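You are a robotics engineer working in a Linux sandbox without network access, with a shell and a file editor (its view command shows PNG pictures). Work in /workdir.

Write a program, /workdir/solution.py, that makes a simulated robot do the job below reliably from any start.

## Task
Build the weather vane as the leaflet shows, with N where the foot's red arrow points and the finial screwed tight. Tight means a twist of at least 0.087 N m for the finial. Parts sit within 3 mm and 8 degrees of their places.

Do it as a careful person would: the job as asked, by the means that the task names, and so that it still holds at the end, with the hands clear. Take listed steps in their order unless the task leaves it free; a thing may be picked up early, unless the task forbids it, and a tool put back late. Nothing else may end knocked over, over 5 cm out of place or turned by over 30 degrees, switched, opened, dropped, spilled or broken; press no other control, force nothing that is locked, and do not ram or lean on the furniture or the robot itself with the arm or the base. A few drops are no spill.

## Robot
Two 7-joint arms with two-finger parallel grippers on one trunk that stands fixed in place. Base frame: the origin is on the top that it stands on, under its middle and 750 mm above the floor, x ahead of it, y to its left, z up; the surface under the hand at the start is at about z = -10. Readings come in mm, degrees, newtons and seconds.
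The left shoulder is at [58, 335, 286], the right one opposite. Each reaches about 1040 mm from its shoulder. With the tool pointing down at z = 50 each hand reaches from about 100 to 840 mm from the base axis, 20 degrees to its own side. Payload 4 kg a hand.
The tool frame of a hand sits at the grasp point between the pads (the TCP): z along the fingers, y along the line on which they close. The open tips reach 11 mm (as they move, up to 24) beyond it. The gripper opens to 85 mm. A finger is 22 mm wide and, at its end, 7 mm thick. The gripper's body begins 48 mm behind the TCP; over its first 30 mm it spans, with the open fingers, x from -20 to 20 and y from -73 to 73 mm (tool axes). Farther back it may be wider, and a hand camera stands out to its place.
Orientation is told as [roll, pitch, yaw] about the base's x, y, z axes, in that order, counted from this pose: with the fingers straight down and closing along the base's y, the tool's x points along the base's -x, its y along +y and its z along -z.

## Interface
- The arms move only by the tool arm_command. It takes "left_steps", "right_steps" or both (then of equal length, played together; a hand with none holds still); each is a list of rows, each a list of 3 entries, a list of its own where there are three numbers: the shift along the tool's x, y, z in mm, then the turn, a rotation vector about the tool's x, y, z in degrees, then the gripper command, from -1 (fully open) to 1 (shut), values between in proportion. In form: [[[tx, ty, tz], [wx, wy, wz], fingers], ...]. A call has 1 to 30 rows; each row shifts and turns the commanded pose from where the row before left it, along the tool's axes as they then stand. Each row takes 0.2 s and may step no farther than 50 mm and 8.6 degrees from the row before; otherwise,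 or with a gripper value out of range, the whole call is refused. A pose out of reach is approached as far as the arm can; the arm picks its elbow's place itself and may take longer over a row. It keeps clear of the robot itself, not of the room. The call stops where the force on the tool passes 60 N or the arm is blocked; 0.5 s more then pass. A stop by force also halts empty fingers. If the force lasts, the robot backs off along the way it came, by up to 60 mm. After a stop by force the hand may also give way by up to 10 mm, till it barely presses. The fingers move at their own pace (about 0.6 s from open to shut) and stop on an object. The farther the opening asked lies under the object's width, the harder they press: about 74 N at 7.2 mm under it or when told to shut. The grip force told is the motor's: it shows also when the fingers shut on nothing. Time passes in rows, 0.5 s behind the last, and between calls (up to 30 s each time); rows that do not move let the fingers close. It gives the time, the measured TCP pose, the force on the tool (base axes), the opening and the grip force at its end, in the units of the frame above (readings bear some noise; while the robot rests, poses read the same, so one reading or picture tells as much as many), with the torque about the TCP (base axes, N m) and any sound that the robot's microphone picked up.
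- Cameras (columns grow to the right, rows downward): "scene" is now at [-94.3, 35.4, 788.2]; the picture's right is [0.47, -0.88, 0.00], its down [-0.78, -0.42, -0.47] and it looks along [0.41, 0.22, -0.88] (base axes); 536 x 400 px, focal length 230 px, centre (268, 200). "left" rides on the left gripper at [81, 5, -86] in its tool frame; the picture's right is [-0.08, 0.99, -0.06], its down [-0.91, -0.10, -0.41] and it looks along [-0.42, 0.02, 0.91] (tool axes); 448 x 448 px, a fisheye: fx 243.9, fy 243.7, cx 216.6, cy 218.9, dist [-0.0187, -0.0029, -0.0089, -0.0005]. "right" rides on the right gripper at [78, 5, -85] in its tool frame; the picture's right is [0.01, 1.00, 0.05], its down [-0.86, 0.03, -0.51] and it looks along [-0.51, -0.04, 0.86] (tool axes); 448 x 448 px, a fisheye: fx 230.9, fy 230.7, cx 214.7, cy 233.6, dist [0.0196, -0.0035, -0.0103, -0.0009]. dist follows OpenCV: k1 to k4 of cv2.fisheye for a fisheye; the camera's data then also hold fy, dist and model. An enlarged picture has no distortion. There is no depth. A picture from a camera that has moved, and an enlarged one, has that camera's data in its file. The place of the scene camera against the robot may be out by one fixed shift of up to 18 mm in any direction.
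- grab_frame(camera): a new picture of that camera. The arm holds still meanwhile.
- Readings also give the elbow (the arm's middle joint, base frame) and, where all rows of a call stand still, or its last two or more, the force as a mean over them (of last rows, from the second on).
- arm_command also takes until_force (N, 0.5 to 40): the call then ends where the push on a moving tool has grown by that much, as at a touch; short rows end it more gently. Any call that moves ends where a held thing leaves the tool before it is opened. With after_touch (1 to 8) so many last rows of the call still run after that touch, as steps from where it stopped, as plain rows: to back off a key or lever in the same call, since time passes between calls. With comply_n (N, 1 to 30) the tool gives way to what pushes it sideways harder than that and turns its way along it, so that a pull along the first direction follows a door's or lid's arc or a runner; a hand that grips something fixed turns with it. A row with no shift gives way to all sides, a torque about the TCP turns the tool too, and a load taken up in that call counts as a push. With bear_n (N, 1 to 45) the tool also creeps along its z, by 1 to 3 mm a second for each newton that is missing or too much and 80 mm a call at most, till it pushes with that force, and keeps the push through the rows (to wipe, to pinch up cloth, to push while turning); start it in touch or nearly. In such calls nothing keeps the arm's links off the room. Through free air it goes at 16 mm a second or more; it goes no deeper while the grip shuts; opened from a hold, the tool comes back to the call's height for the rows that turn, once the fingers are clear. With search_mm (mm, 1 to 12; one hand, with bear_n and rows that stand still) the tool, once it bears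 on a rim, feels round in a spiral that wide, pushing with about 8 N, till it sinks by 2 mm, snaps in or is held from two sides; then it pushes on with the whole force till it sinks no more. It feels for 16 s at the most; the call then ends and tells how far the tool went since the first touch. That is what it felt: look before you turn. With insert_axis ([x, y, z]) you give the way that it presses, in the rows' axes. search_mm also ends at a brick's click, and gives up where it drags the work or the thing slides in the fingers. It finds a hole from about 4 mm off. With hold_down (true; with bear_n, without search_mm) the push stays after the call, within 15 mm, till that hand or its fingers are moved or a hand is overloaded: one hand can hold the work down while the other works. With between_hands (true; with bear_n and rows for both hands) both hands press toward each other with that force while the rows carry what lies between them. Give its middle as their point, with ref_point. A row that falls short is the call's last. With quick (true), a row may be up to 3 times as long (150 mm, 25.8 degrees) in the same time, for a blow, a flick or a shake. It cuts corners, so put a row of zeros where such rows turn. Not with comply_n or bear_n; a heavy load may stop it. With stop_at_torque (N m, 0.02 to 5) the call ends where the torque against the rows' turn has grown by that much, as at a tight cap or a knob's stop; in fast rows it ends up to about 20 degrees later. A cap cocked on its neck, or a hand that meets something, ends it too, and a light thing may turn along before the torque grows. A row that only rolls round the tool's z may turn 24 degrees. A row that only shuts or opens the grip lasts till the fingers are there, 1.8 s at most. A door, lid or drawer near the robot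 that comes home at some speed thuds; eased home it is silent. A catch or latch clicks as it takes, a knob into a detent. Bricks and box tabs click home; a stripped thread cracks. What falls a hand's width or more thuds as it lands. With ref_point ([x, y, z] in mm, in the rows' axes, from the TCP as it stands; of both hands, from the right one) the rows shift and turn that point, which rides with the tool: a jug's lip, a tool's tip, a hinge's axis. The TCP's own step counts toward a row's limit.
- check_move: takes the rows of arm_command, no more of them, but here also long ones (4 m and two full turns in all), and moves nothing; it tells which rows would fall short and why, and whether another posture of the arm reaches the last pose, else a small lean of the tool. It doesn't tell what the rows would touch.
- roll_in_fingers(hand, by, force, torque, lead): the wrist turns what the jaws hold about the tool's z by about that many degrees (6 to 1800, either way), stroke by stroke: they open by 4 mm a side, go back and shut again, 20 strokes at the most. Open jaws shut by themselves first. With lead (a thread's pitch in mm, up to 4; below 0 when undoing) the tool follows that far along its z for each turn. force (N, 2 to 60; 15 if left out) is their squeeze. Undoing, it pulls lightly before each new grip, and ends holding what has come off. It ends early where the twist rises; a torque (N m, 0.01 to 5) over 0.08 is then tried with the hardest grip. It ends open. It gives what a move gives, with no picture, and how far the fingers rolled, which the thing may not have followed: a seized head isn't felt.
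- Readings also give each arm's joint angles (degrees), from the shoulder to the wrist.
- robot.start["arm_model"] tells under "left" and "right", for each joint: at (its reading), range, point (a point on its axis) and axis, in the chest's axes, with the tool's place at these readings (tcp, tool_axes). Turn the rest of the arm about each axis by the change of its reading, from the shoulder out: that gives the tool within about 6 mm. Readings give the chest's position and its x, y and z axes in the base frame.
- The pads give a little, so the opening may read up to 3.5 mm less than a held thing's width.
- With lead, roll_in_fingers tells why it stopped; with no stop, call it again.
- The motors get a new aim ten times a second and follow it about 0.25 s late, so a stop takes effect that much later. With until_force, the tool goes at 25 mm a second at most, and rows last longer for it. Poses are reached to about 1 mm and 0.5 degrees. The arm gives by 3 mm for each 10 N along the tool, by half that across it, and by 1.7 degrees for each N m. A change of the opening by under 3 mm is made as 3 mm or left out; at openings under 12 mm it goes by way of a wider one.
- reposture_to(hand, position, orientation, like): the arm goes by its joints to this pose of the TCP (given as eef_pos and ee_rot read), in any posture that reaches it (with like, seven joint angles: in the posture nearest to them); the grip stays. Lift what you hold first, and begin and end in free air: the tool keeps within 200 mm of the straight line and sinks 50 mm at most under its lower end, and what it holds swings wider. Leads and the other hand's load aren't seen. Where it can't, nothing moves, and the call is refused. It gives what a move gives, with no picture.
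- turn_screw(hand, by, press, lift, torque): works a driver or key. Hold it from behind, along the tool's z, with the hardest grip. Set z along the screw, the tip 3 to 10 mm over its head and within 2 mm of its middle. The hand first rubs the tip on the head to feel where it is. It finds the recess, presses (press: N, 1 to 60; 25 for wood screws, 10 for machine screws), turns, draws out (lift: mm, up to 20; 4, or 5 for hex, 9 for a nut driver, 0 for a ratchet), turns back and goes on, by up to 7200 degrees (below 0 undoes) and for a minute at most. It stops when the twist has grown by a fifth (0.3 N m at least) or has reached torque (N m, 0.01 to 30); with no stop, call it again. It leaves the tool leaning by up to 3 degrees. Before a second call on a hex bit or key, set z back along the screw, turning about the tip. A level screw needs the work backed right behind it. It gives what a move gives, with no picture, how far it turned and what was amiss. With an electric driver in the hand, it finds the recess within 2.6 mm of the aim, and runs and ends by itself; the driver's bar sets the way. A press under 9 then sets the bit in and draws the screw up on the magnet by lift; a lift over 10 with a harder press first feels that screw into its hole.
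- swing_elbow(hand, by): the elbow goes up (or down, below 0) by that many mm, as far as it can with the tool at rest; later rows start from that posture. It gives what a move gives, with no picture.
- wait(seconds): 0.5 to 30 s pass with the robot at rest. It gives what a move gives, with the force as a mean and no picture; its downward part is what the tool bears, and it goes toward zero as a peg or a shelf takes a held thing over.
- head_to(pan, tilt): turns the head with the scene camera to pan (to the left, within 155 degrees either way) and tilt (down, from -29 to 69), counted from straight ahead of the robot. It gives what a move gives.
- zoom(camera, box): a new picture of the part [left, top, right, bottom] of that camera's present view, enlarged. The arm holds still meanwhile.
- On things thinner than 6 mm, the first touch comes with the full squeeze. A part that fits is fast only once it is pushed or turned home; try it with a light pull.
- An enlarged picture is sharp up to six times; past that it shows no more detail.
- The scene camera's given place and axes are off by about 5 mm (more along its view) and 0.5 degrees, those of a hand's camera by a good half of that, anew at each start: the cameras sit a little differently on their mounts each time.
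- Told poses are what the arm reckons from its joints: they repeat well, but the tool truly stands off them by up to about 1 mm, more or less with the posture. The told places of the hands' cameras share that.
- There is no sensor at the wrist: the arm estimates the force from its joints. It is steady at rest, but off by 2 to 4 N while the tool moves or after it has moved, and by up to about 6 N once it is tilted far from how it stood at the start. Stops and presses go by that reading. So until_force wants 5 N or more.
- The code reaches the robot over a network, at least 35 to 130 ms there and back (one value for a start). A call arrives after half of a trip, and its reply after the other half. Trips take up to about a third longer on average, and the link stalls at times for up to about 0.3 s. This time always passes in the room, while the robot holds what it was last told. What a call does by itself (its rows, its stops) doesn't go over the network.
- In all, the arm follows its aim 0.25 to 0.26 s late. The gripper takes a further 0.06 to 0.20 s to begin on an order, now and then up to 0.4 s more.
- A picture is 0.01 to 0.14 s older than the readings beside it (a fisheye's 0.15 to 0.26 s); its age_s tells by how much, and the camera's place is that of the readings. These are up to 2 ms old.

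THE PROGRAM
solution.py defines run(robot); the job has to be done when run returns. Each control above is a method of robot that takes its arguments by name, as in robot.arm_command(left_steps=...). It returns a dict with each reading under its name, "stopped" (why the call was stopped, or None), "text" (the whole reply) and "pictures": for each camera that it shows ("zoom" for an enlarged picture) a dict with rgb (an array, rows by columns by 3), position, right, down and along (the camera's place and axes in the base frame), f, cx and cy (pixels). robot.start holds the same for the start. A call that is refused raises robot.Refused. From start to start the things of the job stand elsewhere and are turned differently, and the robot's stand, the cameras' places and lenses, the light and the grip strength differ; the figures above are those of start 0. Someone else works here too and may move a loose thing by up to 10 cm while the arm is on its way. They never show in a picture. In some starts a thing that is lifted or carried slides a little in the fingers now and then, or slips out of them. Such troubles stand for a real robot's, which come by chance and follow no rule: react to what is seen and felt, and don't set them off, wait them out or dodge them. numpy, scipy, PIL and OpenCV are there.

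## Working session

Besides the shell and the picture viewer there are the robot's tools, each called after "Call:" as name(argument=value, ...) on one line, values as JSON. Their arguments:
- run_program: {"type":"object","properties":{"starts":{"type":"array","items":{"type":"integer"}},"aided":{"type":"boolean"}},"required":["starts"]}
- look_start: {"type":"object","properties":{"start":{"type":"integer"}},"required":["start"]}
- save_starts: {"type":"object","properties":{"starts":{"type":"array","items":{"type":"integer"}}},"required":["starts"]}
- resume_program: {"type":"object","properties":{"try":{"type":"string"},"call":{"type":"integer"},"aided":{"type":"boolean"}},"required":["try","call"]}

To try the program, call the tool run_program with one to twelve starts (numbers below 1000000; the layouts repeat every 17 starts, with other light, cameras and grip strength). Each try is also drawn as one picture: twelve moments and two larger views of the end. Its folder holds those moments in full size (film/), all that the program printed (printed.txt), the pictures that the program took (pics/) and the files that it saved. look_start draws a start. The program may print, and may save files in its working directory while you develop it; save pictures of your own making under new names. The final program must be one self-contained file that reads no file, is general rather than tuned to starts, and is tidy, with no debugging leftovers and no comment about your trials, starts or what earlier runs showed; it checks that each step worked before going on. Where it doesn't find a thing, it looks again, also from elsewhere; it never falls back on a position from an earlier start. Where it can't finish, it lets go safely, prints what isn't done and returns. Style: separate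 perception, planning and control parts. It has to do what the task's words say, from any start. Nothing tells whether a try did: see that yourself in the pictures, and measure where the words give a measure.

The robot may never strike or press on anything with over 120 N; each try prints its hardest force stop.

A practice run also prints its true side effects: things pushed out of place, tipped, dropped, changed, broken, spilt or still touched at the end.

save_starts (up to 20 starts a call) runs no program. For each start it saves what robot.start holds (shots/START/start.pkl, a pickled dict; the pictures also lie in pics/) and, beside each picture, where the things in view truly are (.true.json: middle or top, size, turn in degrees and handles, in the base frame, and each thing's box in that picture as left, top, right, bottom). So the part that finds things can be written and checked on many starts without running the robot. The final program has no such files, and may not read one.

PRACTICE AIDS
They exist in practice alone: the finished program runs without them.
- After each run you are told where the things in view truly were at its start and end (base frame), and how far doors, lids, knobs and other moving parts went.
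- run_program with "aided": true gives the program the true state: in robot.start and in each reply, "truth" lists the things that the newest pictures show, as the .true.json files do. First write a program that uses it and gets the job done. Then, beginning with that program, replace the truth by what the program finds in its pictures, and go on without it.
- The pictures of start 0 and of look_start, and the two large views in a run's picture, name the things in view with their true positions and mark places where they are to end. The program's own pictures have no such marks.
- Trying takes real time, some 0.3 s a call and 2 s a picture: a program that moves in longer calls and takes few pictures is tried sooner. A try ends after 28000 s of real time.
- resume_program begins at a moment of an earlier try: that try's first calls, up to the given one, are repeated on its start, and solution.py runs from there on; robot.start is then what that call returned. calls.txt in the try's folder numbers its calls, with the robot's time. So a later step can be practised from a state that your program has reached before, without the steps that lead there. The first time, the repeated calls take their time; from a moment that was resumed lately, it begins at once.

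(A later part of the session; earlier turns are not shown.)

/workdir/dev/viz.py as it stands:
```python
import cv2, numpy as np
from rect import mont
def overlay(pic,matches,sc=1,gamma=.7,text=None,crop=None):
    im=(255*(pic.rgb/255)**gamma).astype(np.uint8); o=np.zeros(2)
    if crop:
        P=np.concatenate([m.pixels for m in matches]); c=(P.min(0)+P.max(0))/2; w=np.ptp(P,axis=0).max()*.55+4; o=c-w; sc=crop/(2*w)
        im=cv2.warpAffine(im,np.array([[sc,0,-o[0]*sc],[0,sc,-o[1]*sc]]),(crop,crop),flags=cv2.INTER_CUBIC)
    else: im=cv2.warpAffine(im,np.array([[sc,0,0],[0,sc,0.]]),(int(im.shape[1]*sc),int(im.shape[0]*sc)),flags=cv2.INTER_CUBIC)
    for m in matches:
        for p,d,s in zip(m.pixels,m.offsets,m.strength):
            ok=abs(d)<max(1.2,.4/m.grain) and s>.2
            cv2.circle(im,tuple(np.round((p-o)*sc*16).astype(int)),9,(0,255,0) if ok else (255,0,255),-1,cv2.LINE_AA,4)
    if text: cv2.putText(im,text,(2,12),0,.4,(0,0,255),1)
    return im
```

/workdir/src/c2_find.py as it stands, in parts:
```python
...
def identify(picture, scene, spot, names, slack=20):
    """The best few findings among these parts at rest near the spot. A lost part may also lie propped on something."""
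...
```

Call:
run_program(starts=[171,173,175,176,177,179,181,182,184,186], aided=true)

```text
start 171: the program ran to its end; ended at 2848 s after 1628 calls; force stops 0; side effects: wv ball was dropped, not set down; wv ring was dropped, not set down; wv w was dropped, not set down; wv fish was dropped, not set down; wv e was dropped, not set down; wv cross was dropped, not set down; picture: runs/034_start171/film.png
truly, at the start (base frame, mm): rain cone middle [234.0, 320.0, 6.0], turned 47.0 degrees; short sleeve middle [495.0, 223.0, 7.0], turned -38.0 degrees; compass cross middle [576.0, 352.0, 9.0], turned -114.0 degrees; copper ball middle [670.0, 672.0, 11.0], turned 164.0 degrees; long sleeve middle [450.0, 135.0, 16.0], turned -127.0 degrees; bearing ring middle [543.0, 611.0, 0.0], turned 10.0 degrees; fish vane middle [325.0, 85.0, 19.0], turned 158.0 degrees; north letter middle [225.0, 186.0, 25.0], turned 74.0 degrees; east letter middle [331.0, 358.0, 25.0], turned 50.0 degrees; south letter middle [145.0, 281.0, 25.0], turned -146.0 degrees; west letter middle [84.0, -178.0, 25.0], turned -148.0 degrees; finial middle [102.0, 179.0, 6.0], turned -131.0 degrees; leaflet middle [597.0, -18.0, 128.0], turned -139.0 degrees
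truly, at the end (base frame, mm): rain cone middle [378.0, 230.0, 14.0], turned -136.0 degrees; compass cross middle [378.0, 230.0, 62.0], turned -43.0 degrees; copper ball middle [377.0, 230.0, 92.0], turned 54.0 degrees; bearing ring middle [378.0, 230.0, 155.0], turned 70.0 degrees; fish vane middle [411.0, 171.0, 42.0], turned -141.0 degrees; north letter middle [444.0, 168.0, 86.0], turned -42.0 degrees; east letter middle [317.0, 163.0, 88.0], turned -131.0 degrees; south letter middle [312.0, 291.0, 90.0], turned -42.0 degrees; west letter middle [439.0, 296.0, 89.0], turned -132.0 degrees; finial middle [102.0, 179.0, 6.0], turned -131.0 degrees
Not mounted: fish vane, finial (the fish vane could not be mounted: it is out of sight or out of reach).
setbacks 20 [1626 t2828 r3890] SETBA

start 173: the program ran to its end; ended at 1467 s after 1148 calls; force stops 0; side effects: none; picture: runs/034_start173/film.png
truly, at the start (base frame, mm): rain cone middle [743.0, 482.0, 4.0], turned -105.0 degrees; short sleeve middle [241.0, 139.0, 5.0], turned -160.0 degrees; compass cross middle [396.0, 430.0, 7.0], turned -15.0 degrees; copper ball middle [336.0, 688.0, 9.0], turned -167.0 degrees; long sleeve middle [-30.0, 75.0, 14.0], turned -99.0 degrees; bearing ring middle [295.0, 618.0, -1.0], turned -75.0 degrees; fish vane middle [151.0, 79.0, 17.0], turned -69.0 degrees; north letter middle [586.0, 607.0, 22.0], turned 151.0 degrees; east letter middle [52.0, -115.0, 22.0], turned -169.0 degrees; south letter middle [206.0, -103.0, 22.0], turned 123.0 degrees; west letter middle [347.0, 168.0, 22.0], turned -150.0 degrees; finial middle [66.0, 245.0, 4.0], turned 145.0 degrees; leaflet middle [624.0, 135.0, 130.0], turned -138.0 degrees
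truly, at the end (base frame, mm): 
Not mounted: compass cross, S, N, W, E, copper ball, long sleeve, bearing ring, fish vane, finial (the compass cross could not be mounted: it is out of sight or out of reach).
setbacks 12 [1146 t1462 r2401] SETBA

start 175: the program ran to its end; ended at 1720 s after 927 calls; force stops 0; side effects: wv w was dropped, not set down; wv s was dropped, not set down; wv finial was dropped, not set down; wv cross was dropped, not set down; wv fish was dropped, not set down; picture: runs/034_start175/film.png
truly, at the start (base frame, mm): rain cone middle [421.0, -93.0, 1.0], turned 51.0 degrees; short sleeve middle [216.0, 366.0, 2.0], turned -63.0 degrees; compass cross middle [285.0, 94.0, 4.0], turned 28.0 degrees; copper ball middle [91.0, -40.0, 6.0], turned 134.0 degrees; long sleeve middle [312.0, 284.0, 12.0], turned -77.0 degrees; bearing ring middle [92.0, 242.0, -4.0], turned -60.0 degrees; fish vane middle [501.0, -460.0, 15.0], turned 33.0 degrees; north letter middle [187.0, -358.0, 20.0], turned 144.0 degrees; east letter middle [282.0, -352.0, 20.0], turned -130.0 degrees; south letter middle [362.0, -630.0, 20.0], turned 9.0 degrees; west letter middle [422.0, -258.0, 20.0], turned 133.0 degrees; finial middle [227.0, -463.0, 2.0], turned -135.0 degrees
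truly, at the end (base frame, mm): rain cone middle [306.0, -167.0, 9.0], turned 74.0 degrees; short sleeve middle [305.0, -167.0, 32.0], turned -46.0 degrees; compass cross middle [306.0, -168.0, 57.0], turned 14.0 degrees; copper ball middle [305.0, -168.0, 87.0], turned -66.0 degrees; long sleeve middle [306.0, -168.0, 125.0], turned -18.0 degrees; bearing ring middle [305.0, -168.0, 151.0], turned -124.0 degrees; fish vane middle [305.0, -167.0, 181.0], turned -76.0 degrees; north letter middle [394.0, -145.0, 84.0], turned 14.0 degrees; east letter middle [327.0, -256.0, 84.0], turned -76.0 degrees; south letter middle [217.0, -189.0, 84.0], turned 14.0 degrees; west letter middle [284.0, -79.0, 84.0], turned -78.0 degrees; finial middle [479.0, 138.0, 2.0], turned -174.0 degrees
Not mounted: finial (the finial could not be mounted: it is out of sight or out of reach).
setbacks 23 [925 t1714 r1899] SETBAC

start 176: the program ran to its end; ended at 1581 s after 804 calls; force stops 0; side effects: wv e was dropped, not set down; wv ball was dropped, not set down; wv cross was dropped, not set down; picture: runs/034_start176/film.png
truly, at the start (base frame, mm): rain cone middle [356.0, 498.0, 1.0], turned 0.0 degrees; short sleeve middle [294.0, 85.0, 2.0], turned -87.0 degrees; compass cross middle [343.0, 219.0, 4.0], turned 53.0 degrees; copper ball middle [139.0, -3.0, 6.0], turned -158.0 degrees; long sleeve middle [528.0, 462.0, 12.0], turned 115.0 degrees; bearing ring middle [509.0, 396.0, -4.0], turned 123.0 degrees; fish vane middle [236.0, -375.0, 15.0], turned -95.0 degrees; north letter middle [114.0, -123.0, 20.0], turned -89.0 degrees; east letter middle [-4.0, -438.0, 20.0], turned -149.0 degrees; south letter middle [311.0, -101.0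, 20.0], turned 53.0 degrees; west letter middle [227.0, -84.0, 20.0], turned -179.0 degrees; finial middle [135.0, -409.0, 2.0], turned 140.0 degrees; leaflet middle [614.0, -4.0, 125.0], turned -102.0 degrees
truly, at the end (base frame, mm): rain cone middle [262.0, -3.0, 9.0], turned -42.0 degrees; short sleeve middle [262.0, -3.0, 32.0], turned 121.0 degrees; compass cross middle [262.0, -3.0, 57.0], turned 76.0 degrees; copper ball middle [263.0, -3.0, 87.0], turned -171.0 degrees; long sleeve middle [295.0, 44.0, 8.0], turned 5.0 degrees; bearing ring middle [509.0, 396.0, -4.0], turned 123.0 degrees; fish vane middle [236.0, -375.0, 15.0], turned -95.0 degrees; north letter middle [349.0, -24.0, 84.0], turned -14.0 degrees; east letter middle [241.0, -91.0, 84.0], turned -104.0 degrees; south letter middle [174.0, 18.0, 84.0], turned -14.0 degrees; west letter middle [283.0, 85.0, 84.0], turned -104.0 degrees; finial middle [135.0, -409.0, 2.0], turned 140.0 degrees
Not mounted: long sleeve, bearing ring, fish vane, finial (the long sleeve could not be mounted: it is out of sight or out of reach).
setbacks 20 [802 t1572 r1981] SETBAC

start 177: the program ran to its end; ended at 1564 s after 758 calls; force stops 0; side effects: none; picture: runs/034_start177/film.png
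truly, at the start (base frame, mm): rain cone middle [326.0, 318.0, 5.0], turned 27.0 degrees; short sleeve middle [-17.0, 646.0, 6.0], turned 17.0 degrees; compass cross middle [240.0, 491.0, 8.0], turned 170.0 degrees; copper ball middle [23.0, 466.0, 10.0], turned 62.0 degrees; long sleeve middle [202.0, 367.0, 15.0], turned 114.0 degrees; bearing ring middle [187.0, 709.0, -1.0], turned 6.0 degrees; fish vane middle [430.0, 9.0, 18.0], turned 170.0 degrees; north letter middle [248.0, 45.0, 23.0], turned -161.0 degrees; east letter middle [65.0, -139.0, 23.0], turned 152.0 degrees; south letter middle [277.0, -279.0, 23.0], turned -122.0 degrees; west letter middle [292.0, 170.0, 23.0], turned 53.0 degrees; finial middle [225.0, 184.0, 5.0], turned 120.0 degrees; leaflet middle [545.0, 284.0, 132.0], turned -94.0 degrees
truly, at the end (base frame, mm): rain cone middle [203.0, 285.0, 13.0], turned -151.0 degrees; short sleeve middle [203.0, 286.0, 34.0], turned -132.0 degrees; compass cross middle [203.0, 286.0, 59.0], turned -177.0 degrees; copper ball middle [23.0, 466.0, 10.0], turned 62.0 degrees; long sleeve middle [422.0, -133.0, 15.0], turned 105.0 degrees; bearing ring middle [187.0, 709.0, -1.0], turned 6.0 degrees; fish vane middle [430.0, 9.0, 18.0], turned 170.0 degrees; north letter middle [290.0, 290.0, 85.0], turned 2.0 degrees; east letter middle [65.0, -139.0, 23.0], turned 152.0 degrees; south letter middle [116.0, 282.0, 85.0], turned 3.0 degrees; west letter middle [232.0, 335.0, 31.0], turned 79.0 degrees; finial middle [283.0, -94.0, 5.0], turned 57.0 degrees
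Not mounted: W, E, copper ball, long sleeve, bearing ring, fish vane, finial (the W could not be mounted: it is out of sight or out of reach).
setbacks 17 [755 t1553 r2048] SETBAC

start 179: the program ran to its end; ended at 806 s after 418 calls; force stops 0; side effects: none; picture: runs/034_start179/film.png
truly, at the start (base frame, mm): rain cone middle [410.0, 513.0, 3.0], turned -172.0 degrees; short sleeve middle [-9.0, 240.0, 4.0], turned 147.0 degrees; compass cross middle [336.0, 218.0, 6.0], turned -19.0 degrees; copper ball middle [220.0, 605.0, 8.0], turned -46.0 degrees; long sleeve middle [106.0, 448.0, 13.0], turned -150.0 degrees; bearing ring middle [487.0, 357.0, -2.0], turned 161.0 degrees; fish vane middle [160.0, -16.0, 16.0], turned -142.0 degrees; north letter middle [-153.0, 90.0, 21.0], turned 7.0 degrees; east letter middle [20.0, -168.0, 21.0], turned 2.0 degrees; south letter middle [128.0, -141.0, 21.0], turned 113.0 degrees; west letter middle [310.0, 32.0, 21.0], turned 148.0 degrees; finial middle [-121.0, -158.0, 3.0], turned -162.0 degrees; leaflet middle [531.0, -4.0, 122.0], turned -112.0 degrees
truly, at the end (base frame, mm): rain cone middle [195.0, 136.0, 11.0], turned 147.0 degrees; short sleeve middle [29.0, 278.0, 4.0], turned -179.0 degrees; compass cross middle [336.0, 218.0, 6.0], turned -19.0 degrees; copper ball middle [220.0, 605.0, 8.0], turned -46.0 degrees; long sleeve middle [106.0, 448.0, 13.0], turned -150.0 degrees; bearing ring middle [487.0, 357.0, -2.0], turned 161.0 degrees; fish vane middle [160.0, -16.0, 16.0], turned -142.0 degrees; north letter middle [-153.0, 90.0, 21.0], turned 7.0 degrees; east letter middle [20.0, -168.0, 21.0], turned 2.0 degrees; south letter middle [128.0, -141.0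, 21.0], turned 113.0 degrees; west letter middle [310.0, 32.0, 21.0], turned 148.0 degrees; finial middle [-121.0, -158.0, 3.0], turned -162.0 degrees
Not mounted: short sleeve, compass cross, S, N, W, E, copper ball, long sleeve, bearing ring, fish vane, finial (the short sleeve could not be mounted: it is out of sight or out of reach).
setbacks 12 [414 t784 r961] SETBACK

start 181: the program ran to its end; ended at 2615 s after 1528 calls; force stops 0; side effects: wv ball was dropped, not set down; wv s was dropped, not set down; wv cone was dropped, not set down; wv cross was dropped, not set down; wv w was dropped, not set down; picture: runs/034_start181/film.png
truly, at the start (base frame, mm): rain cone middle [208.0, 502.0, 9.0], turned 131.0 degrees; short sleeve middle [159.0, 178.0, 10.0], turned -58.0 degrees; compass cross middle [404.0, 201.0, 12.0], turned 101.0 degrees; copper ball middle [232.0, 222.0, 14.0], turned -174.0 degrees; long sleeve middle [137.0, 38.0, 19.0], turned -88.0 degrees; bearing ring middle [269.0, 362.0, 3.0], turned 114.0 degrees; fish vane middle [377.0, -198.0, 22.0], turned -161.0 degrees; north letter middle [303.0, 78.0, 28.0], turned 176.0 degrees; east letter middle [146.0, -163.0, 28.0], turned -27.0 degrees; south letter middle [382.0, -322.0, 28.0], turned -136.0 degrees; west letter middle [410.0, -37.0, 28.0], turned 75.0 degrees; finial middle [163.0, -448.0, 9.0], turned -87.0 degrees
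truly, at the end (base frame, mm): rain cone middle [294.0, -39.0, 17.0], turned 74.0 degrees; short sleeve middle [294.0, -38.0, 39.0], turned -99.0 degrees; compass cross middle [294.0, -38.0, 65.0], turned -4.0 degrees; copper ball middle [300.0, 2.0, 78.0], turned -132.0 degrees; long sleeve middle [137.0, 38.0, 19.0], turned -88.0 degrees; bearing ring middle [269.0, 362.0, 3.0], turned 114.0 degrees; fish vane middle [377.0, -198.0, 22.0], turned -161.0 degrees; north letter middle [384.0, -44.0, 91.0], turned -4.0 degrees; east letter middle [288.0, -128.0, 91.0], turned -94.0 degrees; south letter middle [204.0, -32.0, 91.0], turned -4.0 degrees; west letter middle [300.0, 51.0, 91.0], turned -94.0 degrees; finial middle [163.0, -448.0, 9.0], turned -87.0 degrees
Not mounted: copper ball, long sleeve, bearing ring, fish vane, finial (the copper ball could not be mounted: it is out of sight or out of reach).
setbacks 27 [1526 t2609 r3573] SETBA

start 182: the program ran to its end; ended at 2544 s after 1619 calls; force stops 0; side effects: none; picture: runs/034_start182/film.png
truly, at the start (base frame, mm): rain cone middle [225.0, 427.0, 1.0], turned 46.0 degrees; short sleeve middle [355.0, 402.0, 2.0], turned 170.0 degrees; compass cross middle [356.0, 220.0, 4.0], turned -107.0 degrees; copper ball middle [496.0, 418.0, 6.0], turned 165.0 degrees; long sleeve middle [125.0, 230.0, 11.0], turned 92.0 degrees; bearing ring middle [283.0, 424.0, -4.0], turned 20.0 degrees; fish vane middle [174.0, -202.0, 15.0], turned 7.0 degrees; north letter middle [108.0, -79.0, 20.0], turned -69.0 degrees; east letter middle [226.0, -309.0, 20.0], turned -9.0 degrees; south letter middle [374.0, -157.0, 20.0], turned 52.0 degrees; west letter middle [239.0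, -440.0, 20.0], turned 17.0 degrees; finial middle [-15.0, -377.0, 1.0], turned 5.0 degrees; leaflet middle [524.0, -196.0, 114.0], turned -98.0 degrees
truly, at the end (base frame, mm): rain cone middle [279.0, -23.0, 9.0], turned 174.0 degrees; compass cross middle [278.0, -22.0, 57.0], turned -103.0 degrees; copper ball middle [496.0, 418.0, 6.0], turned 165.0 degrees; long sleeve middle [125.0, 230.0, 11.0], turned 92.0 degrees; bearing ring middle [283.0, 424.0, -4.0], turned 20.0 degrees; fish vane middle [174.0, -201.0, 15.0], turned 7.0 degrees; north letter middle [366.0, -41.0, 84.0], turned -12.0 degrees; east letter middle [197.0, -225.0, 12.0], turned -165.0 degrees; south letter middle [191.0, -1.0, 83.0], turned -13.0 degrees; west letter middle [298.0, 67.0, 79.0], turned -102.0 degrees; finial middle [-15.0, -377.0, 1.0], turned 5.0 degrees
Not mounted: E, copper ball, long sleeve, bearing ring, fish vane, finial (the E could not be mounted: it is out of sight or out of reach).
setbacks 21 [1617 t2520 r3791] SETBA

start 184: the program ran to its end; ended at 1709 s after 836 calls; force stops 0; side effects: wv cross was dropped, not set down; wv n was dropped, not set down; wv w was dropped, not set down; wv cone was dropped, not set down; picture: runs/034_start184/film.png
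truly, at the start (base frame, mm): rain cone middle [143.0, 793.0, 1.0], turned -135.0 degrees; short sleeve middle [367.0, 657.0, 2.0], turned -95.0 degrees; compass cross middle [340.0, 489.0, 4.0], turned -113.0 degrees; copper ball middle [5.0, 510.0, 6.0], turned 92.0 degrees; long sleeve middle [152.0, 697.0, 11.0], turned -18.0 degrees; bearing ring middle [146.0, 377.0, -4.0], turned 53.0 degrees; fish vane middle [372.0, -212.0, 15.0], turned -117.0 degrees; north letter middle [211.0, -104.0, 20.0], turned 51.0 degrees; east letter middle [325.0, 212.0, 20.0], turned -116.0 degrees; south letter middle [307.0, 46.0, 20.0], turned 89.0 degrees; west letter middle [252.0, -223.0, 20.0], turned -157.0 degrees; finial middle [219.0, 90.0, 2.0], turned -84.0 degrees
truly, at the end (base frame, mm): rain cone middle [244.0, 282.0, 9.0], turned 141.0 degrees; compass cross middle [244.0, 281.0, 56.0], turned -175.0 degrees; copper ball middle [101.0, 390.0, 9.0], turned 8.0 degrees; long sleeve middle [152.0, 697.0, 11.0], turned -18.0 degrees; bearing ring middle [147.0, 376.0, -4.0], turned 53.0 degrees; fish vane middle [372.0, -212.0, 15.0], turned -117.0 degrees; north letter middle [332.0, 288.0, 82.0], turned 5.0 degrees; east letter middle [251.0, 194.0, 82.0], turned -85.0 degrees; south letter middle [156.0, 274.0, 82.0], turned 5.0 degrees; west letter middle [237.0, 370.0, 82.0], turned -86.0 degrees; finial middle [219.0, 90.0, 2.0], turned -84.0 degrees
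Not mounted: copper ball, long sleeve, bearing ring, fish vane, finial (the copper ball could not be mounted: it is out of sight or out of reach).
setbacks 23 [833 t1698 r2276] SETBAC

start 186: the program ran to its end; ended at 542 s after 301 calls; force stops 0; side effects: none; picture: runs/034_start186/film.png
truly, at the start (base frame, mm): rain cone middle [136.0, 239.0, 7.0], turned 169.0 degrees; short sleeve middle [193.0, -31.0, 8.0], turned -128.0 degrees; compass cross middle [360.0, 32.0, 10.0], turned -91.0 degrees; copper ball middle [17.0, 219.0, 12.0], turned 111.0 degrees; long sleeve middle [78.0, -20.0, 17.0], turned -98.0 degrees; bearing ring middle [199.0, 245.0, 1.0], turned -143.0 degrees; fish vane middle [443.0, -293.0, 20.0], turned 74.0 degrees; north letter middle [261.0, -315.0, 25.0], turned 45.0 degrees; east letter middle [474.0, -539.0, 25.0], turned -119.0 degrees; south letter middle [389.0, -157.0, 25.0], turned 47.0 degrees; west letter middle [246.0, -397.0, 25.0], turned -166.0 degrees; finial middle [201.0, -353.0, 7.0], turned 19.0 degrees; leaflet middle [612.0, -112.0, 121.0], turned -75.0 degrees
truly, at the end (base frame, mm): rain cone middle [258.0, -184.0, 15.0], turned 143.0 degrees; short sleeve middle [122.0, 326.0, 9.0], turned -57.0 degrees; compass cross middle [360.0, 32.0, 10.0], turned -91.0 degrees; copper ball middle [17.0, 219.0, 12.0], turned 111.0 degrees; long sleeve middle [78.0, -20.0, 17.0], turned -98.0 degrees; bearing ring middle [199.0, 245.0, 1.0], turned -143.0 degrees; fish vane middle [443.0, -293.0, 20.0], turned 74.0 degrees; north letter middle [261.0, -315.0, 25.0], turned 45.0 degrees; east letter middle [474.0, -539.0, 25.0], turned -119.0 degrees; south letter middle [389.0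, -157.0, 25.0], turned 47.0 degrees; west letter middle [246.0, -397.0, 25.0], turned -166.0 degrees; finial middle [201.0, -353.0, 7.0], turned 19.0 degrees
Not mounted: short sleeve, compass cross, S, N, W, E, copper ball, long sleeve, bearing ring, fish vane, finial (the short sleeve could not be mounted: it is out of sight or out of reach).
setbacks 8 [299 t524 r696] SETBACK
```

```bash
cd /workdir && cat dev/lg dev/sb dev/trace.py dev/extra.py; for s in 179 186 184 175; do echo "=== $s"; tac runs/034_start$s/printed.txt | sed '/=====DROP/q' | tac | grep -vE "no way th" | cut -c1-170 | head -40; done
```

```text
#!/bin/bash
# lg RUN_START [from-regex] : compact log
f=$(ls -d /workdir/runs/*$1 | tail -1)/log.txt
sed -n "/${2:-=====}/,\$p" $f | sed -E 's/ t[0-9]+ r[0-9]+\]/]/; s/ [0-9.]+s / /; s/the force on the tool changed by as much as was asked/TOUCH/; s/\{.until_force.: ([0-9]+)\}/u\1/; s/\{\} //; s/arm_ //; s/; the commanded pose (now lies|is now)[^|]*(got|one)//; s/stopped (in row [0-9]+ )?.(left|right) hand.: //; s/, / /g; s/shown/sh/' | cut -c1-${W:-210}
#!/bin/bash
for d in /workdir/runs/$1*; do echo "== $(basename $d) $(grep -c 'found no way' $d/log.txt)"; grep -h "SETBACK\|STOP" $d/log.txt | grep -v "found no way" | sed -E 's/ t[0-9]+ r[0-9]+\]/]/; s/SETBACK //; s/stopped .(left|right) hand.: //; s/\] \[[^]]*\] the/] the/; s/; the commanded.*//' | awk '{k=$0; sub(/^[^ ]* /,"",k); if(k!=p)print; p=k}' | head -${2:-8} | cut -c1-170; done

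# ---- development harness (not part of the final program)
import pickle as _pk, time as _tm, copy as _cp, traceback as _tb
np.set_printoptions(precision=1, suppress=True, linewidth=200)
_REC=[]; _N=[0]; _NP=[-1]; _LINK=[None]; _LOG=[]; _T0=_tm.time(); _TRUTH={}
def _say(*a): _LOG.append(f"[{_N[0]} t{_LINK[0].readings['time']:.0f} r{_tm.time()-_T0:.0f}] "+' '.join(f'{x:.2f}' if isinstance(x,(float,np.floating)) else ' '.join(str(x).replace('array','').split()) for x in a))
_call=Link.call
def _c(self,control,**k):
    _LINK[0]=self; _N[0]+=1
    try: r=_call(self,control,**k)
    except Setback as e: _say('REFUSED',e); raise
    for n,p in (r.get('pictures') or {}).items(): _NP[0]+=1; p['file']=f'p{_NP[0]}'
    for t in r.get('truth') or []: _TRUTH[t['name']]=t
    if control in('arm_command','roll_in_fingers'):
        h=k.get('hand') or ('left' if 'left_steps' in k else 'right')
        _say('   ',control[:4],h[0],len(k.get(h+'_steps',[])),{a:b for a,b in k.items() if 'steps' not in a and a not in('hand','insert_axis','ref_point')},r[h+'_eef_pos'],'F',r[h+'_force'],'gap',r[h+'_finger_gap'],r[h+'_finger_force'],r['stopped'] or '',' | '.join(l for l in r['text'].split('\n') if not l.startswith(('time','left','right','chest','head','stopped','the left tool went','the right tool went'))))
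    elif r.get('stopped'): _say('   STOP',control,k.get('position') and np.round(k['position']),'at',r[k['hand']+'_eef_pos'],r[k['hand']+'_joint angles'],r['stopped'])
    return r
Link.call=_c
_pi=Picture.__init__
def _p(self,data,correction=np.eye(4),covers=()):
    _pi(self,data,correction,covers); self.meta=({k:v for k,v in data.items() if k!='rgb'},correction,covers); self.file=data.get('file')
Picture.__init__=_p
_si=Setback.__init__
def _s(self,*a): _si(self,*a); _say('SETBACK',*a)
Setback.__init__=_s
def _freeze(x):
    if isinstance(x,Picture): return {'PIC':_freeze(x.meta)}
    if isinstance(x,Shape): return {'SHAPE':(x.pieces,x.marks,x.shade)}
    if isinstance(x,Scene): return {'SCENE':{k:_cp.deepcopy(_freeze(v)) for k,v in x.__dict__.items() if k!='shapes'}}
    if isinstance(x,Hand): return {'HAND':dict(side=x.side,posture=x.posture,other=x.other.posture,gap=x.gap,load=x.load,hold=x.hold,width=x.width,shunned=list(x.arm.shunned),mount=x.camera.mount,pose=x.pose)}
    if hasattr(x,'_fields'): return {'NT':(type(x).__name__,[_freeze(v) for v in x])}
    if isinstance(x,(list,tuple)): return type(x)(_freeze(v) for v in x)
    return x
def _watch(name,show=None,keep=True,cls=None):
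    f=getattr(cls,name,None) if cls else globals().get(name)
    if f is None: return
    def g(*a,**k):
        fa=(_freeze(a),{n:_freeze(v) for n,v in k.items()}) if keep and not _DEPTH[0] else None; t=_tm.time()
        _DEPTH[0]+=keep
        try: r=f(*a,**k)
        finally: _DEPTH[0]-=keep
        if not _DEPTH[0]:
            if fa: _REC.append((name,fa,_freeze(r),_N[0]))
            if show: _say(f'{name}#{len(_REC)-1} {_tm.time()-t:.1f}s',*show(r,*a,**k))
        return r
    if cls: setattr(cls,name,g)
    else: globals()[name]=g
_DEPTH=[0]
_f=lambda r:(None,) if r is None else (r.name,r.pose[:3,3],'yaw',heading(r.pose),'lean',lean(r.pose),'sup',r.support,'shown',r.match.share_shown)
_watch('identify',lambda r,p,s,spot,*a,**k:(p.file,spot,*_f(r[0] if r else None)))
_watch('cross_check',lambda r,p,*a:(p[0].file,p[1].file,*_f(r)))
_watch('unexplained_spots')
_watch('locate_leaflet',lambda r,*a,**k:(None,) if r is None else (placed(r.pose,np.array([[0,91*r.size,0]]))[0],heading(r.pose),398*r.size))
_watch('find_foot',lambda r,p,*a:(p.file,None) if r is None else (p.file,r[0][:3,3],heading(r[0]),r[1]))
_watch('calibrate',lambda r,*a:(r[0][:3,3],heading(r[0]),'%.4f'%r[1],{k:step_between(np.eye(4),v).round(2).tolist() for k,v in r[2].items()},np.round(r[3],2).tolist(),'offs',length(OFFS[0])))
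exec(_EXTRA)
_run=run
def run(robot):
    try: _run(robot)
    except Exception: _say('CRASH',_tb.format_exc()); print('CRASH',_tb.format_exc()[-400:])
    finally:
        open('log.txt','w').write('\n'.join(_LOG)+'\n'); _pk.dump((_REC,{k:v for k,v in robot.start.items() if k!='pictures'}),open('rec.pkl','wb'))
        print('setbacks',sum('SETBACK' in l for l in _LOG),_LOG[-1][:24])
def _tell(s):
    if s.pose is None: return 'held'
    T=s.pose@s.grasp.tool; return f"{s.hand.side[0]}{s.cost:.1f} t{(180-lean(T))*np.sign(T[2,0]+1e-3):.0f} w{s.grasp.width:.1f} at {s.pose[:3,3].round()}"+('/' if abs(unit(s.way)[2])<.99 else '')
_watch('plan_step',lambda r,*a:(None,) if r is None else ('=====',r.name,_tell(r.take),'>',_tell(r.put),r.mounts))
def _rf(r,p,s,n,pose,*a,**k):
    d=step_between(pose,r.pose); return p.file,n,'d',d.ravel(),'sup',r.support,'shown',r.match.share_shown
_watch('refit',_rf)
def _mh(r,p,s,n,T,H,sq):
    d=step_between(T@H,r.pose); return p.file,n,'dw',d[:3],'rt',d[3:]@T[:3,:3],'sup',r.support,'sh',r.match.share_shown
_watch('measure_hold',_mh)
_watch('find_on_carrier',lambda r,p,s,n,*a:(p.file,n,'off',step_between(s.goal(n),r.pose),'sup',r.support,'sh',r.match.share_shown))
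_watch('find_again',_rf)
=== 179
Not mounted: short sleeve, compass cross, S, N, W, E, copper ball, long sleeve, bearing ring, fish vane, finial (the short sleeve could not be mounted: it is out of sight
setbacks 12 [414 t784 r961] SETBACK 
=== 186
Not mounted: short sleeve, compass cross, S, N, W, E, copper ball, long sleeve, bearing ring, fish vane, finial (the short sleeve could not be mounted: it is out of sight
setbacks 8 [299 t524 r696] SETBACK 
=== 184
Not mounted: copper ball, long sleeve, bearing ring, fish vane, finial (the copper ball could not be mounted: it is out of sight or out of reach).
setbacks 23 [833 t1698 r2276] SETBAC
=== 175
Not mounted: finial (the finial could not be mounted: it is out of sight or out of reach).
setbacks 23 [925 t1714 r1899] SETBAC
```

```bash
cd /workdir && cat dev/common.py dev/show.py dev/cases.py dev/ed.py
```

```text
import sys,glob,pickle,time
sys.path.insert(0,'/workdir/dev')
for _f in sorted(glob.glob('/workdir/src/*.py')): exec(compile(open(_f).read(),_f,'exec'),globals())
from viz import *
np.set_printoptions(precision=2, suppress=True, linewidth=170)
import os,json
from PIL import Image
class Run:
    def __init__(s,d):
        s.d=d if '/' in str(d) else sorted(glob.glob(f'/workdir/runs/{int(d):03d}_*'))[0]
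        s.rec,s.start=pickle.load(open(s.d+'/rec.pkl','rb')); s.n=int(s.d.split('start')[1].split('_')[0])
        s.files=sorted((f for f in glob.glob(s.d+'/pics/*.png') if not os.path.basename(f).startswith('000_')),key=lambda f:int(os.path.basename(f).split('_')[0]))
    def rgb(s,p): return np.array(Image.open(s.files[int(str(p).lstrip('p'))]).convert('RGB'))
    def thaw(s,x):
        if isinstance(x,dict) and len(x)==1:
            (k,v),=x.items()
            if k=='PIC':
                d,c,cv=s.thaw(v); p=Picture(dict(d,rgb=s.rgb(d['file'])),c,cv); p.file=d['file']; return p
            if k=='SHAPE': return Shape(*v)
            if k=='SCENE':
                sc=Scene(); sc.__dict__.update(v); sc.poses=dict(sc.poses); sc.leaflet=s.thaw(sc.leaflet)
                if sc.scale not in _SH: sc.resize(sc.scale); _SH[sc.scale]=sc.shapes
                sc.shapes=_SH[sc.scale]; return sc
            if k=='NT': return globals()[v[0]](*s.thaw(v[1]))
            if k=='HAND':
                hs=fake_hands(s.start); h=hs[v['side']=='right']; h.posture=v['posture']; h.other.posture=v['other']; h.gap=v['gap']; h.load=v['load']; h.hold=v['hold']; h.width=v.get('width'); h.arm.shunned=v.get('shunned',[]); h.camera.mount=v['mount']; h.pose=v['pose']; return h
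        if isinstance(x,(list,tuple)): return type(x)(s.thaw(v) for v in x)
        return x
    def get(s,i):
        n,(a,k),r,_=s.rec[i]; return s.thaw(a),{m:s.thaw(v) for m,v in k.items()},s.thaw(r)
    def all(s,name): return [i for i,r in enumerate(s.rec) if r[0]==name]
_SH={}
def fake_hands(st):
    from types import SimpleNamespace as NS
    hs=[]
    for side in('left','right'):
        h=NS(side=side,arm=Arm(st['arm_model'][side],shift(st['chest position'])),posture=REST.copy(),gap=85,load=None,hold=None,shunned=[],camera=NS(mount=shift((80,5,-85))))
        h.spheres=Hand.spheres.__get__(h); hs.append(h)
    hs[0].other,hs[1].other=hs[::-1]; return hs
LAY=pickle.load(open('/workdir/dev/layouts.pkl','rb'))

FEET=pickle.load(open('/workdir/dev/feet.pkl','rb')); ROOMS=pickle.load(open('/workdir/dev/rooms.pkl','rb'))
def short(n): return n[0].upper() if 'letter' in n else n
def true_scene(l):
    sc=Scene(); L=LAY[l]; sc.resize(1.04); sc.table=-5.; sc.poses['foot']=FEET[l]
    for n,t in L.items():
        if n!='leaflet': n=short(n); sc.poses[n]=sc.resting(n,turn(Z,t['yaw']+180*(n=='finial'))@resting_turns(n)[0],np.array(t['centre']))
    p=ROOMS[l][0] if ROOMS[l][0] is not None else shift((621,167,-5))@turn(Z,-105)@shift((0,-95,0))
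    sc.leaflet=Leaflet(p,1.06,10); return sc,fake_hands(pickle.load(open(f'/workdir/shots/{l}/start.pkl','rb')))
def tell(s):
    if s.pose is None: return 'held'
    T=s.pose@s.grasp.tool; return f"{s.hand.side[0]}{s.cost:.1f} t{(180-lean(T))*np.sign(T[2,0]+1e-3):.0f}"+('/' if abs(unit(s.way)[2])<.99 else '')+('' if s.grasp.cost<.45 else '*')
exec(open('/workdir/dev/common.py').read())
ims=[]; size=int(os.environ.get('S',320))
for arg in sys.argv[1:]:
    d,ids=arg.split(':'); r=Run(glob.glob('/workdir/runs/'+d.replace('_','_start'))[0])
    for i in ids.split(','):
        if i[0]=='p': im=r.rgb(i); ims.append(cv2.resize(im,(size,size),interpolation=cv2.INTER_AREA)); continue
        a,k,res=r.get(int(i)); res=(res or [None])[0] if isinstance(res,list) else res; a=a[0] if isinstance(a[0],list) else a
        ims.append(cv2.resize(overlay(a[0],[res.match] if res else [],text=f"{r.n} {i}",sc=size/448),(size,size)))
mont(ims,1300//size)
CASES={'033_171':('rain cone',(153,287,6)),'033_184':('rain cone',(323,319,6)),'033_186':('rain cone',(478,-34,8)),'033_179':('rain cone',(244,84,9)),
'033_173':('compass cross',(308,321,15)),'033_176':('compass cross',(323,15,13)),'033_181':('compass cross',(269,25,20)),'033_182':('compass cross',(369,23,11)),
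'033_175':('N',(291,-231,4)),'033_177':('copper ball',(434,320,13))}
def case_records(key):
    r=Run('/workdir/runs/'+key.replace('_','_start')); name,p=CASES[key]; p=np.array(p,float)
    n0=max(int(l[1:].split()[0]) for l in open(r.d+'/log.txt') if '=====DROP' in l)
    out=[]
    for i in r.all('identify'):
        if r.rec[i][3]>n0 and length((r.rec[i][1][0][2]-p)[:2])<SHAPES[name].radius+12: out.append(i)
    return r,name,p,out
def sub(f,a,b,n=1):
    f='/workdir/src/'+f if '/' not in f else f
    import glob; f=glob.glob(f+'*')[0]
    s=open(f).read(); assert s.count(a)>=1 and (n==0 or s.count(a)==n),(f,s.count(a),a); open(f,'w').write(s.replace(a,b))
def cut(f,a,b,new=''):
    import glob; f=glob.glob('/workdir/src/'+f+'*')[0]
    s=open(f).read(); i=s.index(a); j=s.index(b,i+1) if b else len(s); open(f,'w').write(s[:i]+new+s[j:])
def add(f,new):
    import glob; f=glob.glob('/workdir/src/'+f+'*')[0]; open(f,'a').write(new)
```

```bash
cd /workdir && cat > dev/ld <<'E'
#!/bin/bash
# ld RUN_start [n]: log after the last purposeful drop
W=${W:-150} /workdir/dev/lg $1 | tac | sed '/=====DROP/q' | tac | grep -vE "no way th|identify.*None" | head -${2:-30}
E
chmod +x dev/ld; for s in 179 186 184 175; do echo "=== $s"; dev/ld 034_start$s 24; done
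```

```text
=== 179
[272] =====DROP short sleeve [160. 170.6 222.2] 59.59
[273]  r 1 [159.5 170.2 221.8] F [-2.3 -0.9 -1.1] gap 55.20 0.00  heard: thud
[274] SETBACK dropped on purpose
[282] identify#156 p102 [ 37.3 264.4 -6.1] short sleeve [ 30. 276.2 -1.6] yaw -0.14 lean 1.58 sup 0.82 sh 1.00
[287] identify#158 p103 [ 20.7 283.7 -6.1] short sleeve [ 31.2 277.2 -3.4] yaw -1.17 lean 2.08 sup 0.90 sh 1.00
[287] cross_check#159 p103 p102 short sleeve [ 29.4 278.4 -6.2] yaw -0.34 lean 1.49 sup 0.88 sh 1.00
[287] plan_step#160 None
[287] SETBACK it is out of sight or out of reach
[292] identify#162 p105 [ 37.5 265.9 -6.1] short sleeve [ 30.5 277.5 -1.7] yaw 0.12 lean 0.28 sup 0.77 sh 1.00
[296] identify#170 p109 [-142.5 87.4 -6.1] N [-152.7 90.2 -6.1] yaw 7.21 lean 0.00 sup 0.83 sh 1.00
[299] identify#176 p112 [228. 591.4 -6.1] copper ball [219.2 604.4 -6.1] yaw 0.00 lean 0.00 sup 0.90 sh 1.00
[316] identify#194 p121 [-149.8 115.6 -6.1] N [-152.8 90.1 -6.1] yaw 7.23 lean 0.00 sup 0.93 sh 1.00
[316] SETBACK the right arm has no clear way
[316] SETBACK the right arm has no clear way
[316] SETBACK the right arm has no clear way
[328] identify#204 p127 [ 35.9 263.3 -6.1] short sleeve [ 28.6 278.6 -6.1] yaw 0.00 lean 0.00 sup 0.68 sh 1.00
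[337] identify#216 p133 [ 24.5 285.6 -6.1] short sleeve [ 30.1 277.1 -3.5] yaw 1.18 lean 2.02 sup 0.94 sh 1.00
[337] cross_check#217 p133 p127 short sleeve [ 29. 278.6 -6.6] yaw -0.27 lean 0.65 sup 0.85 sh 1.00
[337] plan_step#218 None
[337] SETBACK it is out of sight or out of reach
[341] identify#220 p135 [ 40.3 266.3 -6.1] short sleeve [ 30. 277.4 -2.2] yaw -0.02 lean 0.58 sup 0.75 sh 1.00
[346] identify#230 p140 [ 145.3 -137.2 -6.1] S [ 128.1 -140.3 -6.1] yaw 113.48 lean 0.00 sup 0.77 sh 1.00
[347] identify#232 p141 [368.8 189.8 -6.1] short sleeve [340.1 222.6 10.4] yaw -88.36 lean 89.81 sup 0.56 sh 0.67
[359] identify#250 p150 [ 115.6 -162.7 -6.1] S [ 128.1 -140.6 -6.1] yaw 113.38 lean 0.00 sup 0.81 sh 1.00
=== 186
[213] =====DROP short sleeve [ 248.6 -145.2 235.6] 30.48
[214]  r 1 [248.5 -145.0 235.6] F [1.7 2.1 -0.2] gap 56.70 0.10  heard: thud
[215] SETBACK dropped on purpose
[221] find_on_carrier#139 p88 short sleeve off [-0. -0. 2.5 0. 0. -0. ] sup 0.23 sh 0.79
[222] find_on_carrier#140 p89 short sleeve off [-0. 0. 2.3 -0. -0. -0. ] sup 0.27 sh 0.76
[225] find_on_carrier#141 p90 short sleeve off [ 0. 0. -4.3 -0. 0. -0. ] sup 0.17 sh 0.51
[226] find_on_carrier#142 p91 short sleeve off [-0. -0. 92. 0. 0. 0.] sup 0.42 sh 0.87
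[229] find_on_carrier#143 p92 short sleeve off [ 0. 0. 1.7 0. 0. -0. ] sup 0.24 sh 0.83
[230] find_on_carrier#144 p93 short sleeve off [-0. -0. 76.1 0. -0. 0. ] sup 0.30 sh 0.89
[233] find_on_carrier#145 p94 short sleeve off [ 0. 0. 1.3 -0. 0. -0. ] sup 0.25 sh 0.79
[234] find_on_carrier#146 p95 short sleeve off [ -0.1 0.1 140.2 -0.1 0. -0. ] sup 0.58 sh 0.88
[239] identify#150 p98 [ 464.3 -267.7 -3.1] fish vane [ 443.2 -291.9 -3.1] yaw 73.93 lean 0.00 sup 0.85 sh 0.92
[240] identify#152 p99 [126.8 324.8 -3.1] short sleeve [115.6 314.8 13.9] yaw 67.40 lean 89.35 sup 0.85 sh 1.00
[244] identify#154 p100 [113.1 324.2 -3.1] short sleeve [114.6 318.7 11.7] yaw 115.96 lean 89.87 sup 0.93 sh 1.00
[244] cross_check#155 p100 p99 short sleeve [112.9 319.5 9.4] yaw 35.24 lean 89.38 sup 0.93 sh 1.00
[244] plan_step#156 None
[244] SETBACK it is out of sight or out of reach
[250] identify#160 p103 [128.9 330.2 -3.1] short sleeve [112.4 320. 10. ] yaw 177.77 lean 90.01 sup 0.78 sh 1.00
[253] identify#166 p106 [ 80.9 -10.3 -3.1] long sleeve [ 77.2 -20. -3.1] yaw 0.00 lean 0.00 sup 0.90 sh 1.00
[258] identify#170 p108 [112.3 329.3 -3.1] short sleeve [132.5 331.2 10. ] yaw 33.58 lean 90.22 sup 0.93 sh 1.00
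[258] cross_check#171 p108 p103 short sleeve [131.5 331.6 8.8] yaw 55.89 lean 90.75 sup 0.83 sh 1.00
[258] plan_step#172 None
[258] SETBACK it is out of sight or out of reach
[263] identify#174 p110 [129.1 330.5 -3.1] short sleeve [131. 331.8 10. ] yaw -150.22 lean 89.88 sup 0.77 sh 1.00
=== 184
[752] =====DROP copper ball [233. 436.9 184.3] 165.69
[753]  l 1 [232.9 437.0 184.3] F [-0.6 -0.2 1.3] gap 67.60 0.00  heard: thud
[754] SETBACK dropped on purpose
[762] identify#352 p221 [171.9 697.1 -8.1] long sleeve [152.6 695.4 -8.1] yaw 0.00 lean 0.00 sup 0.85 sh 1.00
[763] identify#354 p222 [162.9 359.6 -8.1] bearing ring [147. 375.5 -8.1] yaw 0.00 lean 0.00 sup 0.85 sh 1.00
[764] identify#356 p223 [129.9 239.6 -8.1] copper ball [161.8 236.6 15.1] yaw -24.22 lean 92.78 sup 0.57 sh 0.51
[767] identify#362 p226 [288.7 285.1 -8.1] copper ball [263.5 299.6 6.5] yaw -35.37 lean 59.17 sup 0.60 sh 0.85
[785] identify#384 p238 [102.3 379.2 -8.1] copper ball [109.9 393.6 -0.8] yaw -164.77 lean 44.19 sup 0.84 sh 1.00
[788] identify#386 p239 [ 85.6 389.8 -8.1] copper ball [110.3 393.5 -0.6] yaw -164.67 lean 45.32 sup 0.90 sh 1.00
[788] cross_check#387 p239 p238 copper ball [110. 393.6 -0.7] yaw -166.02 lean 43.84 sup 0.90 sh 1.00
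[788] plan_step#388 None
[788] SETBACK it is out of sight or out of reach
[792] identify#390 p241 [104.5 371.3 -8.1] copper ball [110.6 392.8 -0.7] yaw -165.07 lean 44.62 sup 0.84 sh 1.00
[795] identify#392 p242 [ 89.6 380. -8.1] copper ball [112.5 393.9 0.4] yaw -164.03 lean 50.25 sup 0.81 sh 1.00
[795] cross_check#393 p242 p241 copper ball [110.6 393.2 -2. ] yaw -164.04 lean 46.89 sup 0.79 sh 1.00
[795] plan_step#394 None
[795] SETBACK it is out of sight or out of reach
[801] identify#400 p246 [164.9 361. -8.1] bearing ring [146.3 375.2 -8.1] yaw 0.00 lean 0.00 sup 0.62 sh 1.00
[804] identify#406 p249 [288.7 285.1 -8.1] copper ball [263.3 279.7 17. ] yaw -132.74 lean 98.87 sup 0.64 sh 0.81
[806] identify#410 p251 [240.1 326.2 -8.1] copper ball [259.9 359.5 15.3] yaw 9.82 lean 94.40 sup 0.68 sh 0.80
[812] identify#418 p255 [143.3 372.7 -8.1] bearing ring [146.1 376.2 -8.1] yaw 0.00 lean 0.00 sup 0.93 sh 1.00
[816] identify#420 p257 [103.2 378.9 -8.1] copper ball [109.7 393.2 -1. ] yaw -165.86 lean 43.01 sup 0.79 sh 1.00
[819] identify#422 p258 [ 85.6 389.4 -8.1] copper ball [110.4 393.4 -0.7] yaw -166.18 lean 44.35 sup 0.92 sh 1.00
[819] cross_check#423 p258 p257 copper ball [110.1 393.4 -0.8] yaw -165.41 lean 44.19 sup 0.89 sh 1.00
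=== 175
[849] =====DROP finial [ 314.4 -151.6 256.1] 18.41
[850]  l 1 [314.6 -151.5 256.1] F [-0.4 -0.9 -1.7] gap 60.10 0.00  heard: thud thud
[851] SETBACK dropped on purpose
[855] find_on_carrier#393 p249 finial off [ 0. -0.2 -0.9 -0.2 0. -0. ] sup 0.38 sh 1.00
[856] find_on_carrier#394 p250 finial off [ 0. -0.2 -0.8 -0.2 0. 0. ] sup 0.36 sh 1.00
[859] find_on_carrier#395 p251 finial off [-0. -0. -0.8 -0. 0. 0. ] sup 0.17 sh 1.00
[860] find_on_carrier#396 p252 finial off [-0. -0. -0.7 -0. 0. -0. ] sup 0.17 sh 1.00
[863] find_on_carrier#397 p253 finial off [ 0. 0. 0.9 0. -0. 0. ] sup 0.19 sh 1.00
[864] find_on_carrier#398 p254 finial off [ 0.1 -0. -1. 0. -0.1 -0. ] sup 0.19 sh 1.00
[869] find_on_carrier#399 p255 finial off [ 0. -0. 3.6 0. -0. -0. ] sup 0.18 sh 1.00
[870] find_on_carrier#400 p256 finial off [ 0. 0. 3.9 0. -0. -0. ] sup 0.19 sh 1.00
[893] identify#435 p275 [476.3 133. -8.8] finial [482.1 113.4 13. ] yaw -72.81 lean 107.26 sup 0.84 sh 1.00
[897] identify#437 p276 [488.6 138.3 -8.8] finial [480.9 115.3 12. ] yaw -75.26 lean 107.11 sup 0.90 sh 1.00
[897] cross_check#438 p276 p275 finial [483.4 116.1 8.6] yaw -73.87 lean 107.49 sup 0.84 sh 1.00
[897] plan_step#439 None
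[897] SETBACK it is out of sight or out of reach
[901] identify#441 p278 [478. 129.7 -8.8] finial [483. 115.5 12.5] yaw -74.14 lean 107.40 sup 0.90 sh 1.00
[904] identify#443 p279 [475.9 124.9 -8.8] finial [484.7 116.6 9.8] yaw -76.17 lean 108.95 sup 0.94 sh 1.00
[904] cross_check#444 p279 p278 finial [484.1 116. 8.6] yaw -82.96 lean 107.77 sup 0.89 sh 1.00
[904] plan_step#445 None
[904] SETBACK it is out of sight or out of reach
[908] identify#447 p281 [475.8 134.6 -8.8] finial [483.9 116.9 9.7] yaw -76.65 lean 108.86 sup 0.79 sh 1.00
[911] identify#449 p282 [477.4 128.6 -8.8] finial [485.1 116.6 9.8] yaw -76.24 lean 108.95 sup 0.94 sh 1.00
[911] cross_check#450 p282 p281 finial [484.6 116.2 8.7] yaw -81.94 lean 107.92 sup 0.81 sh 1.00
```

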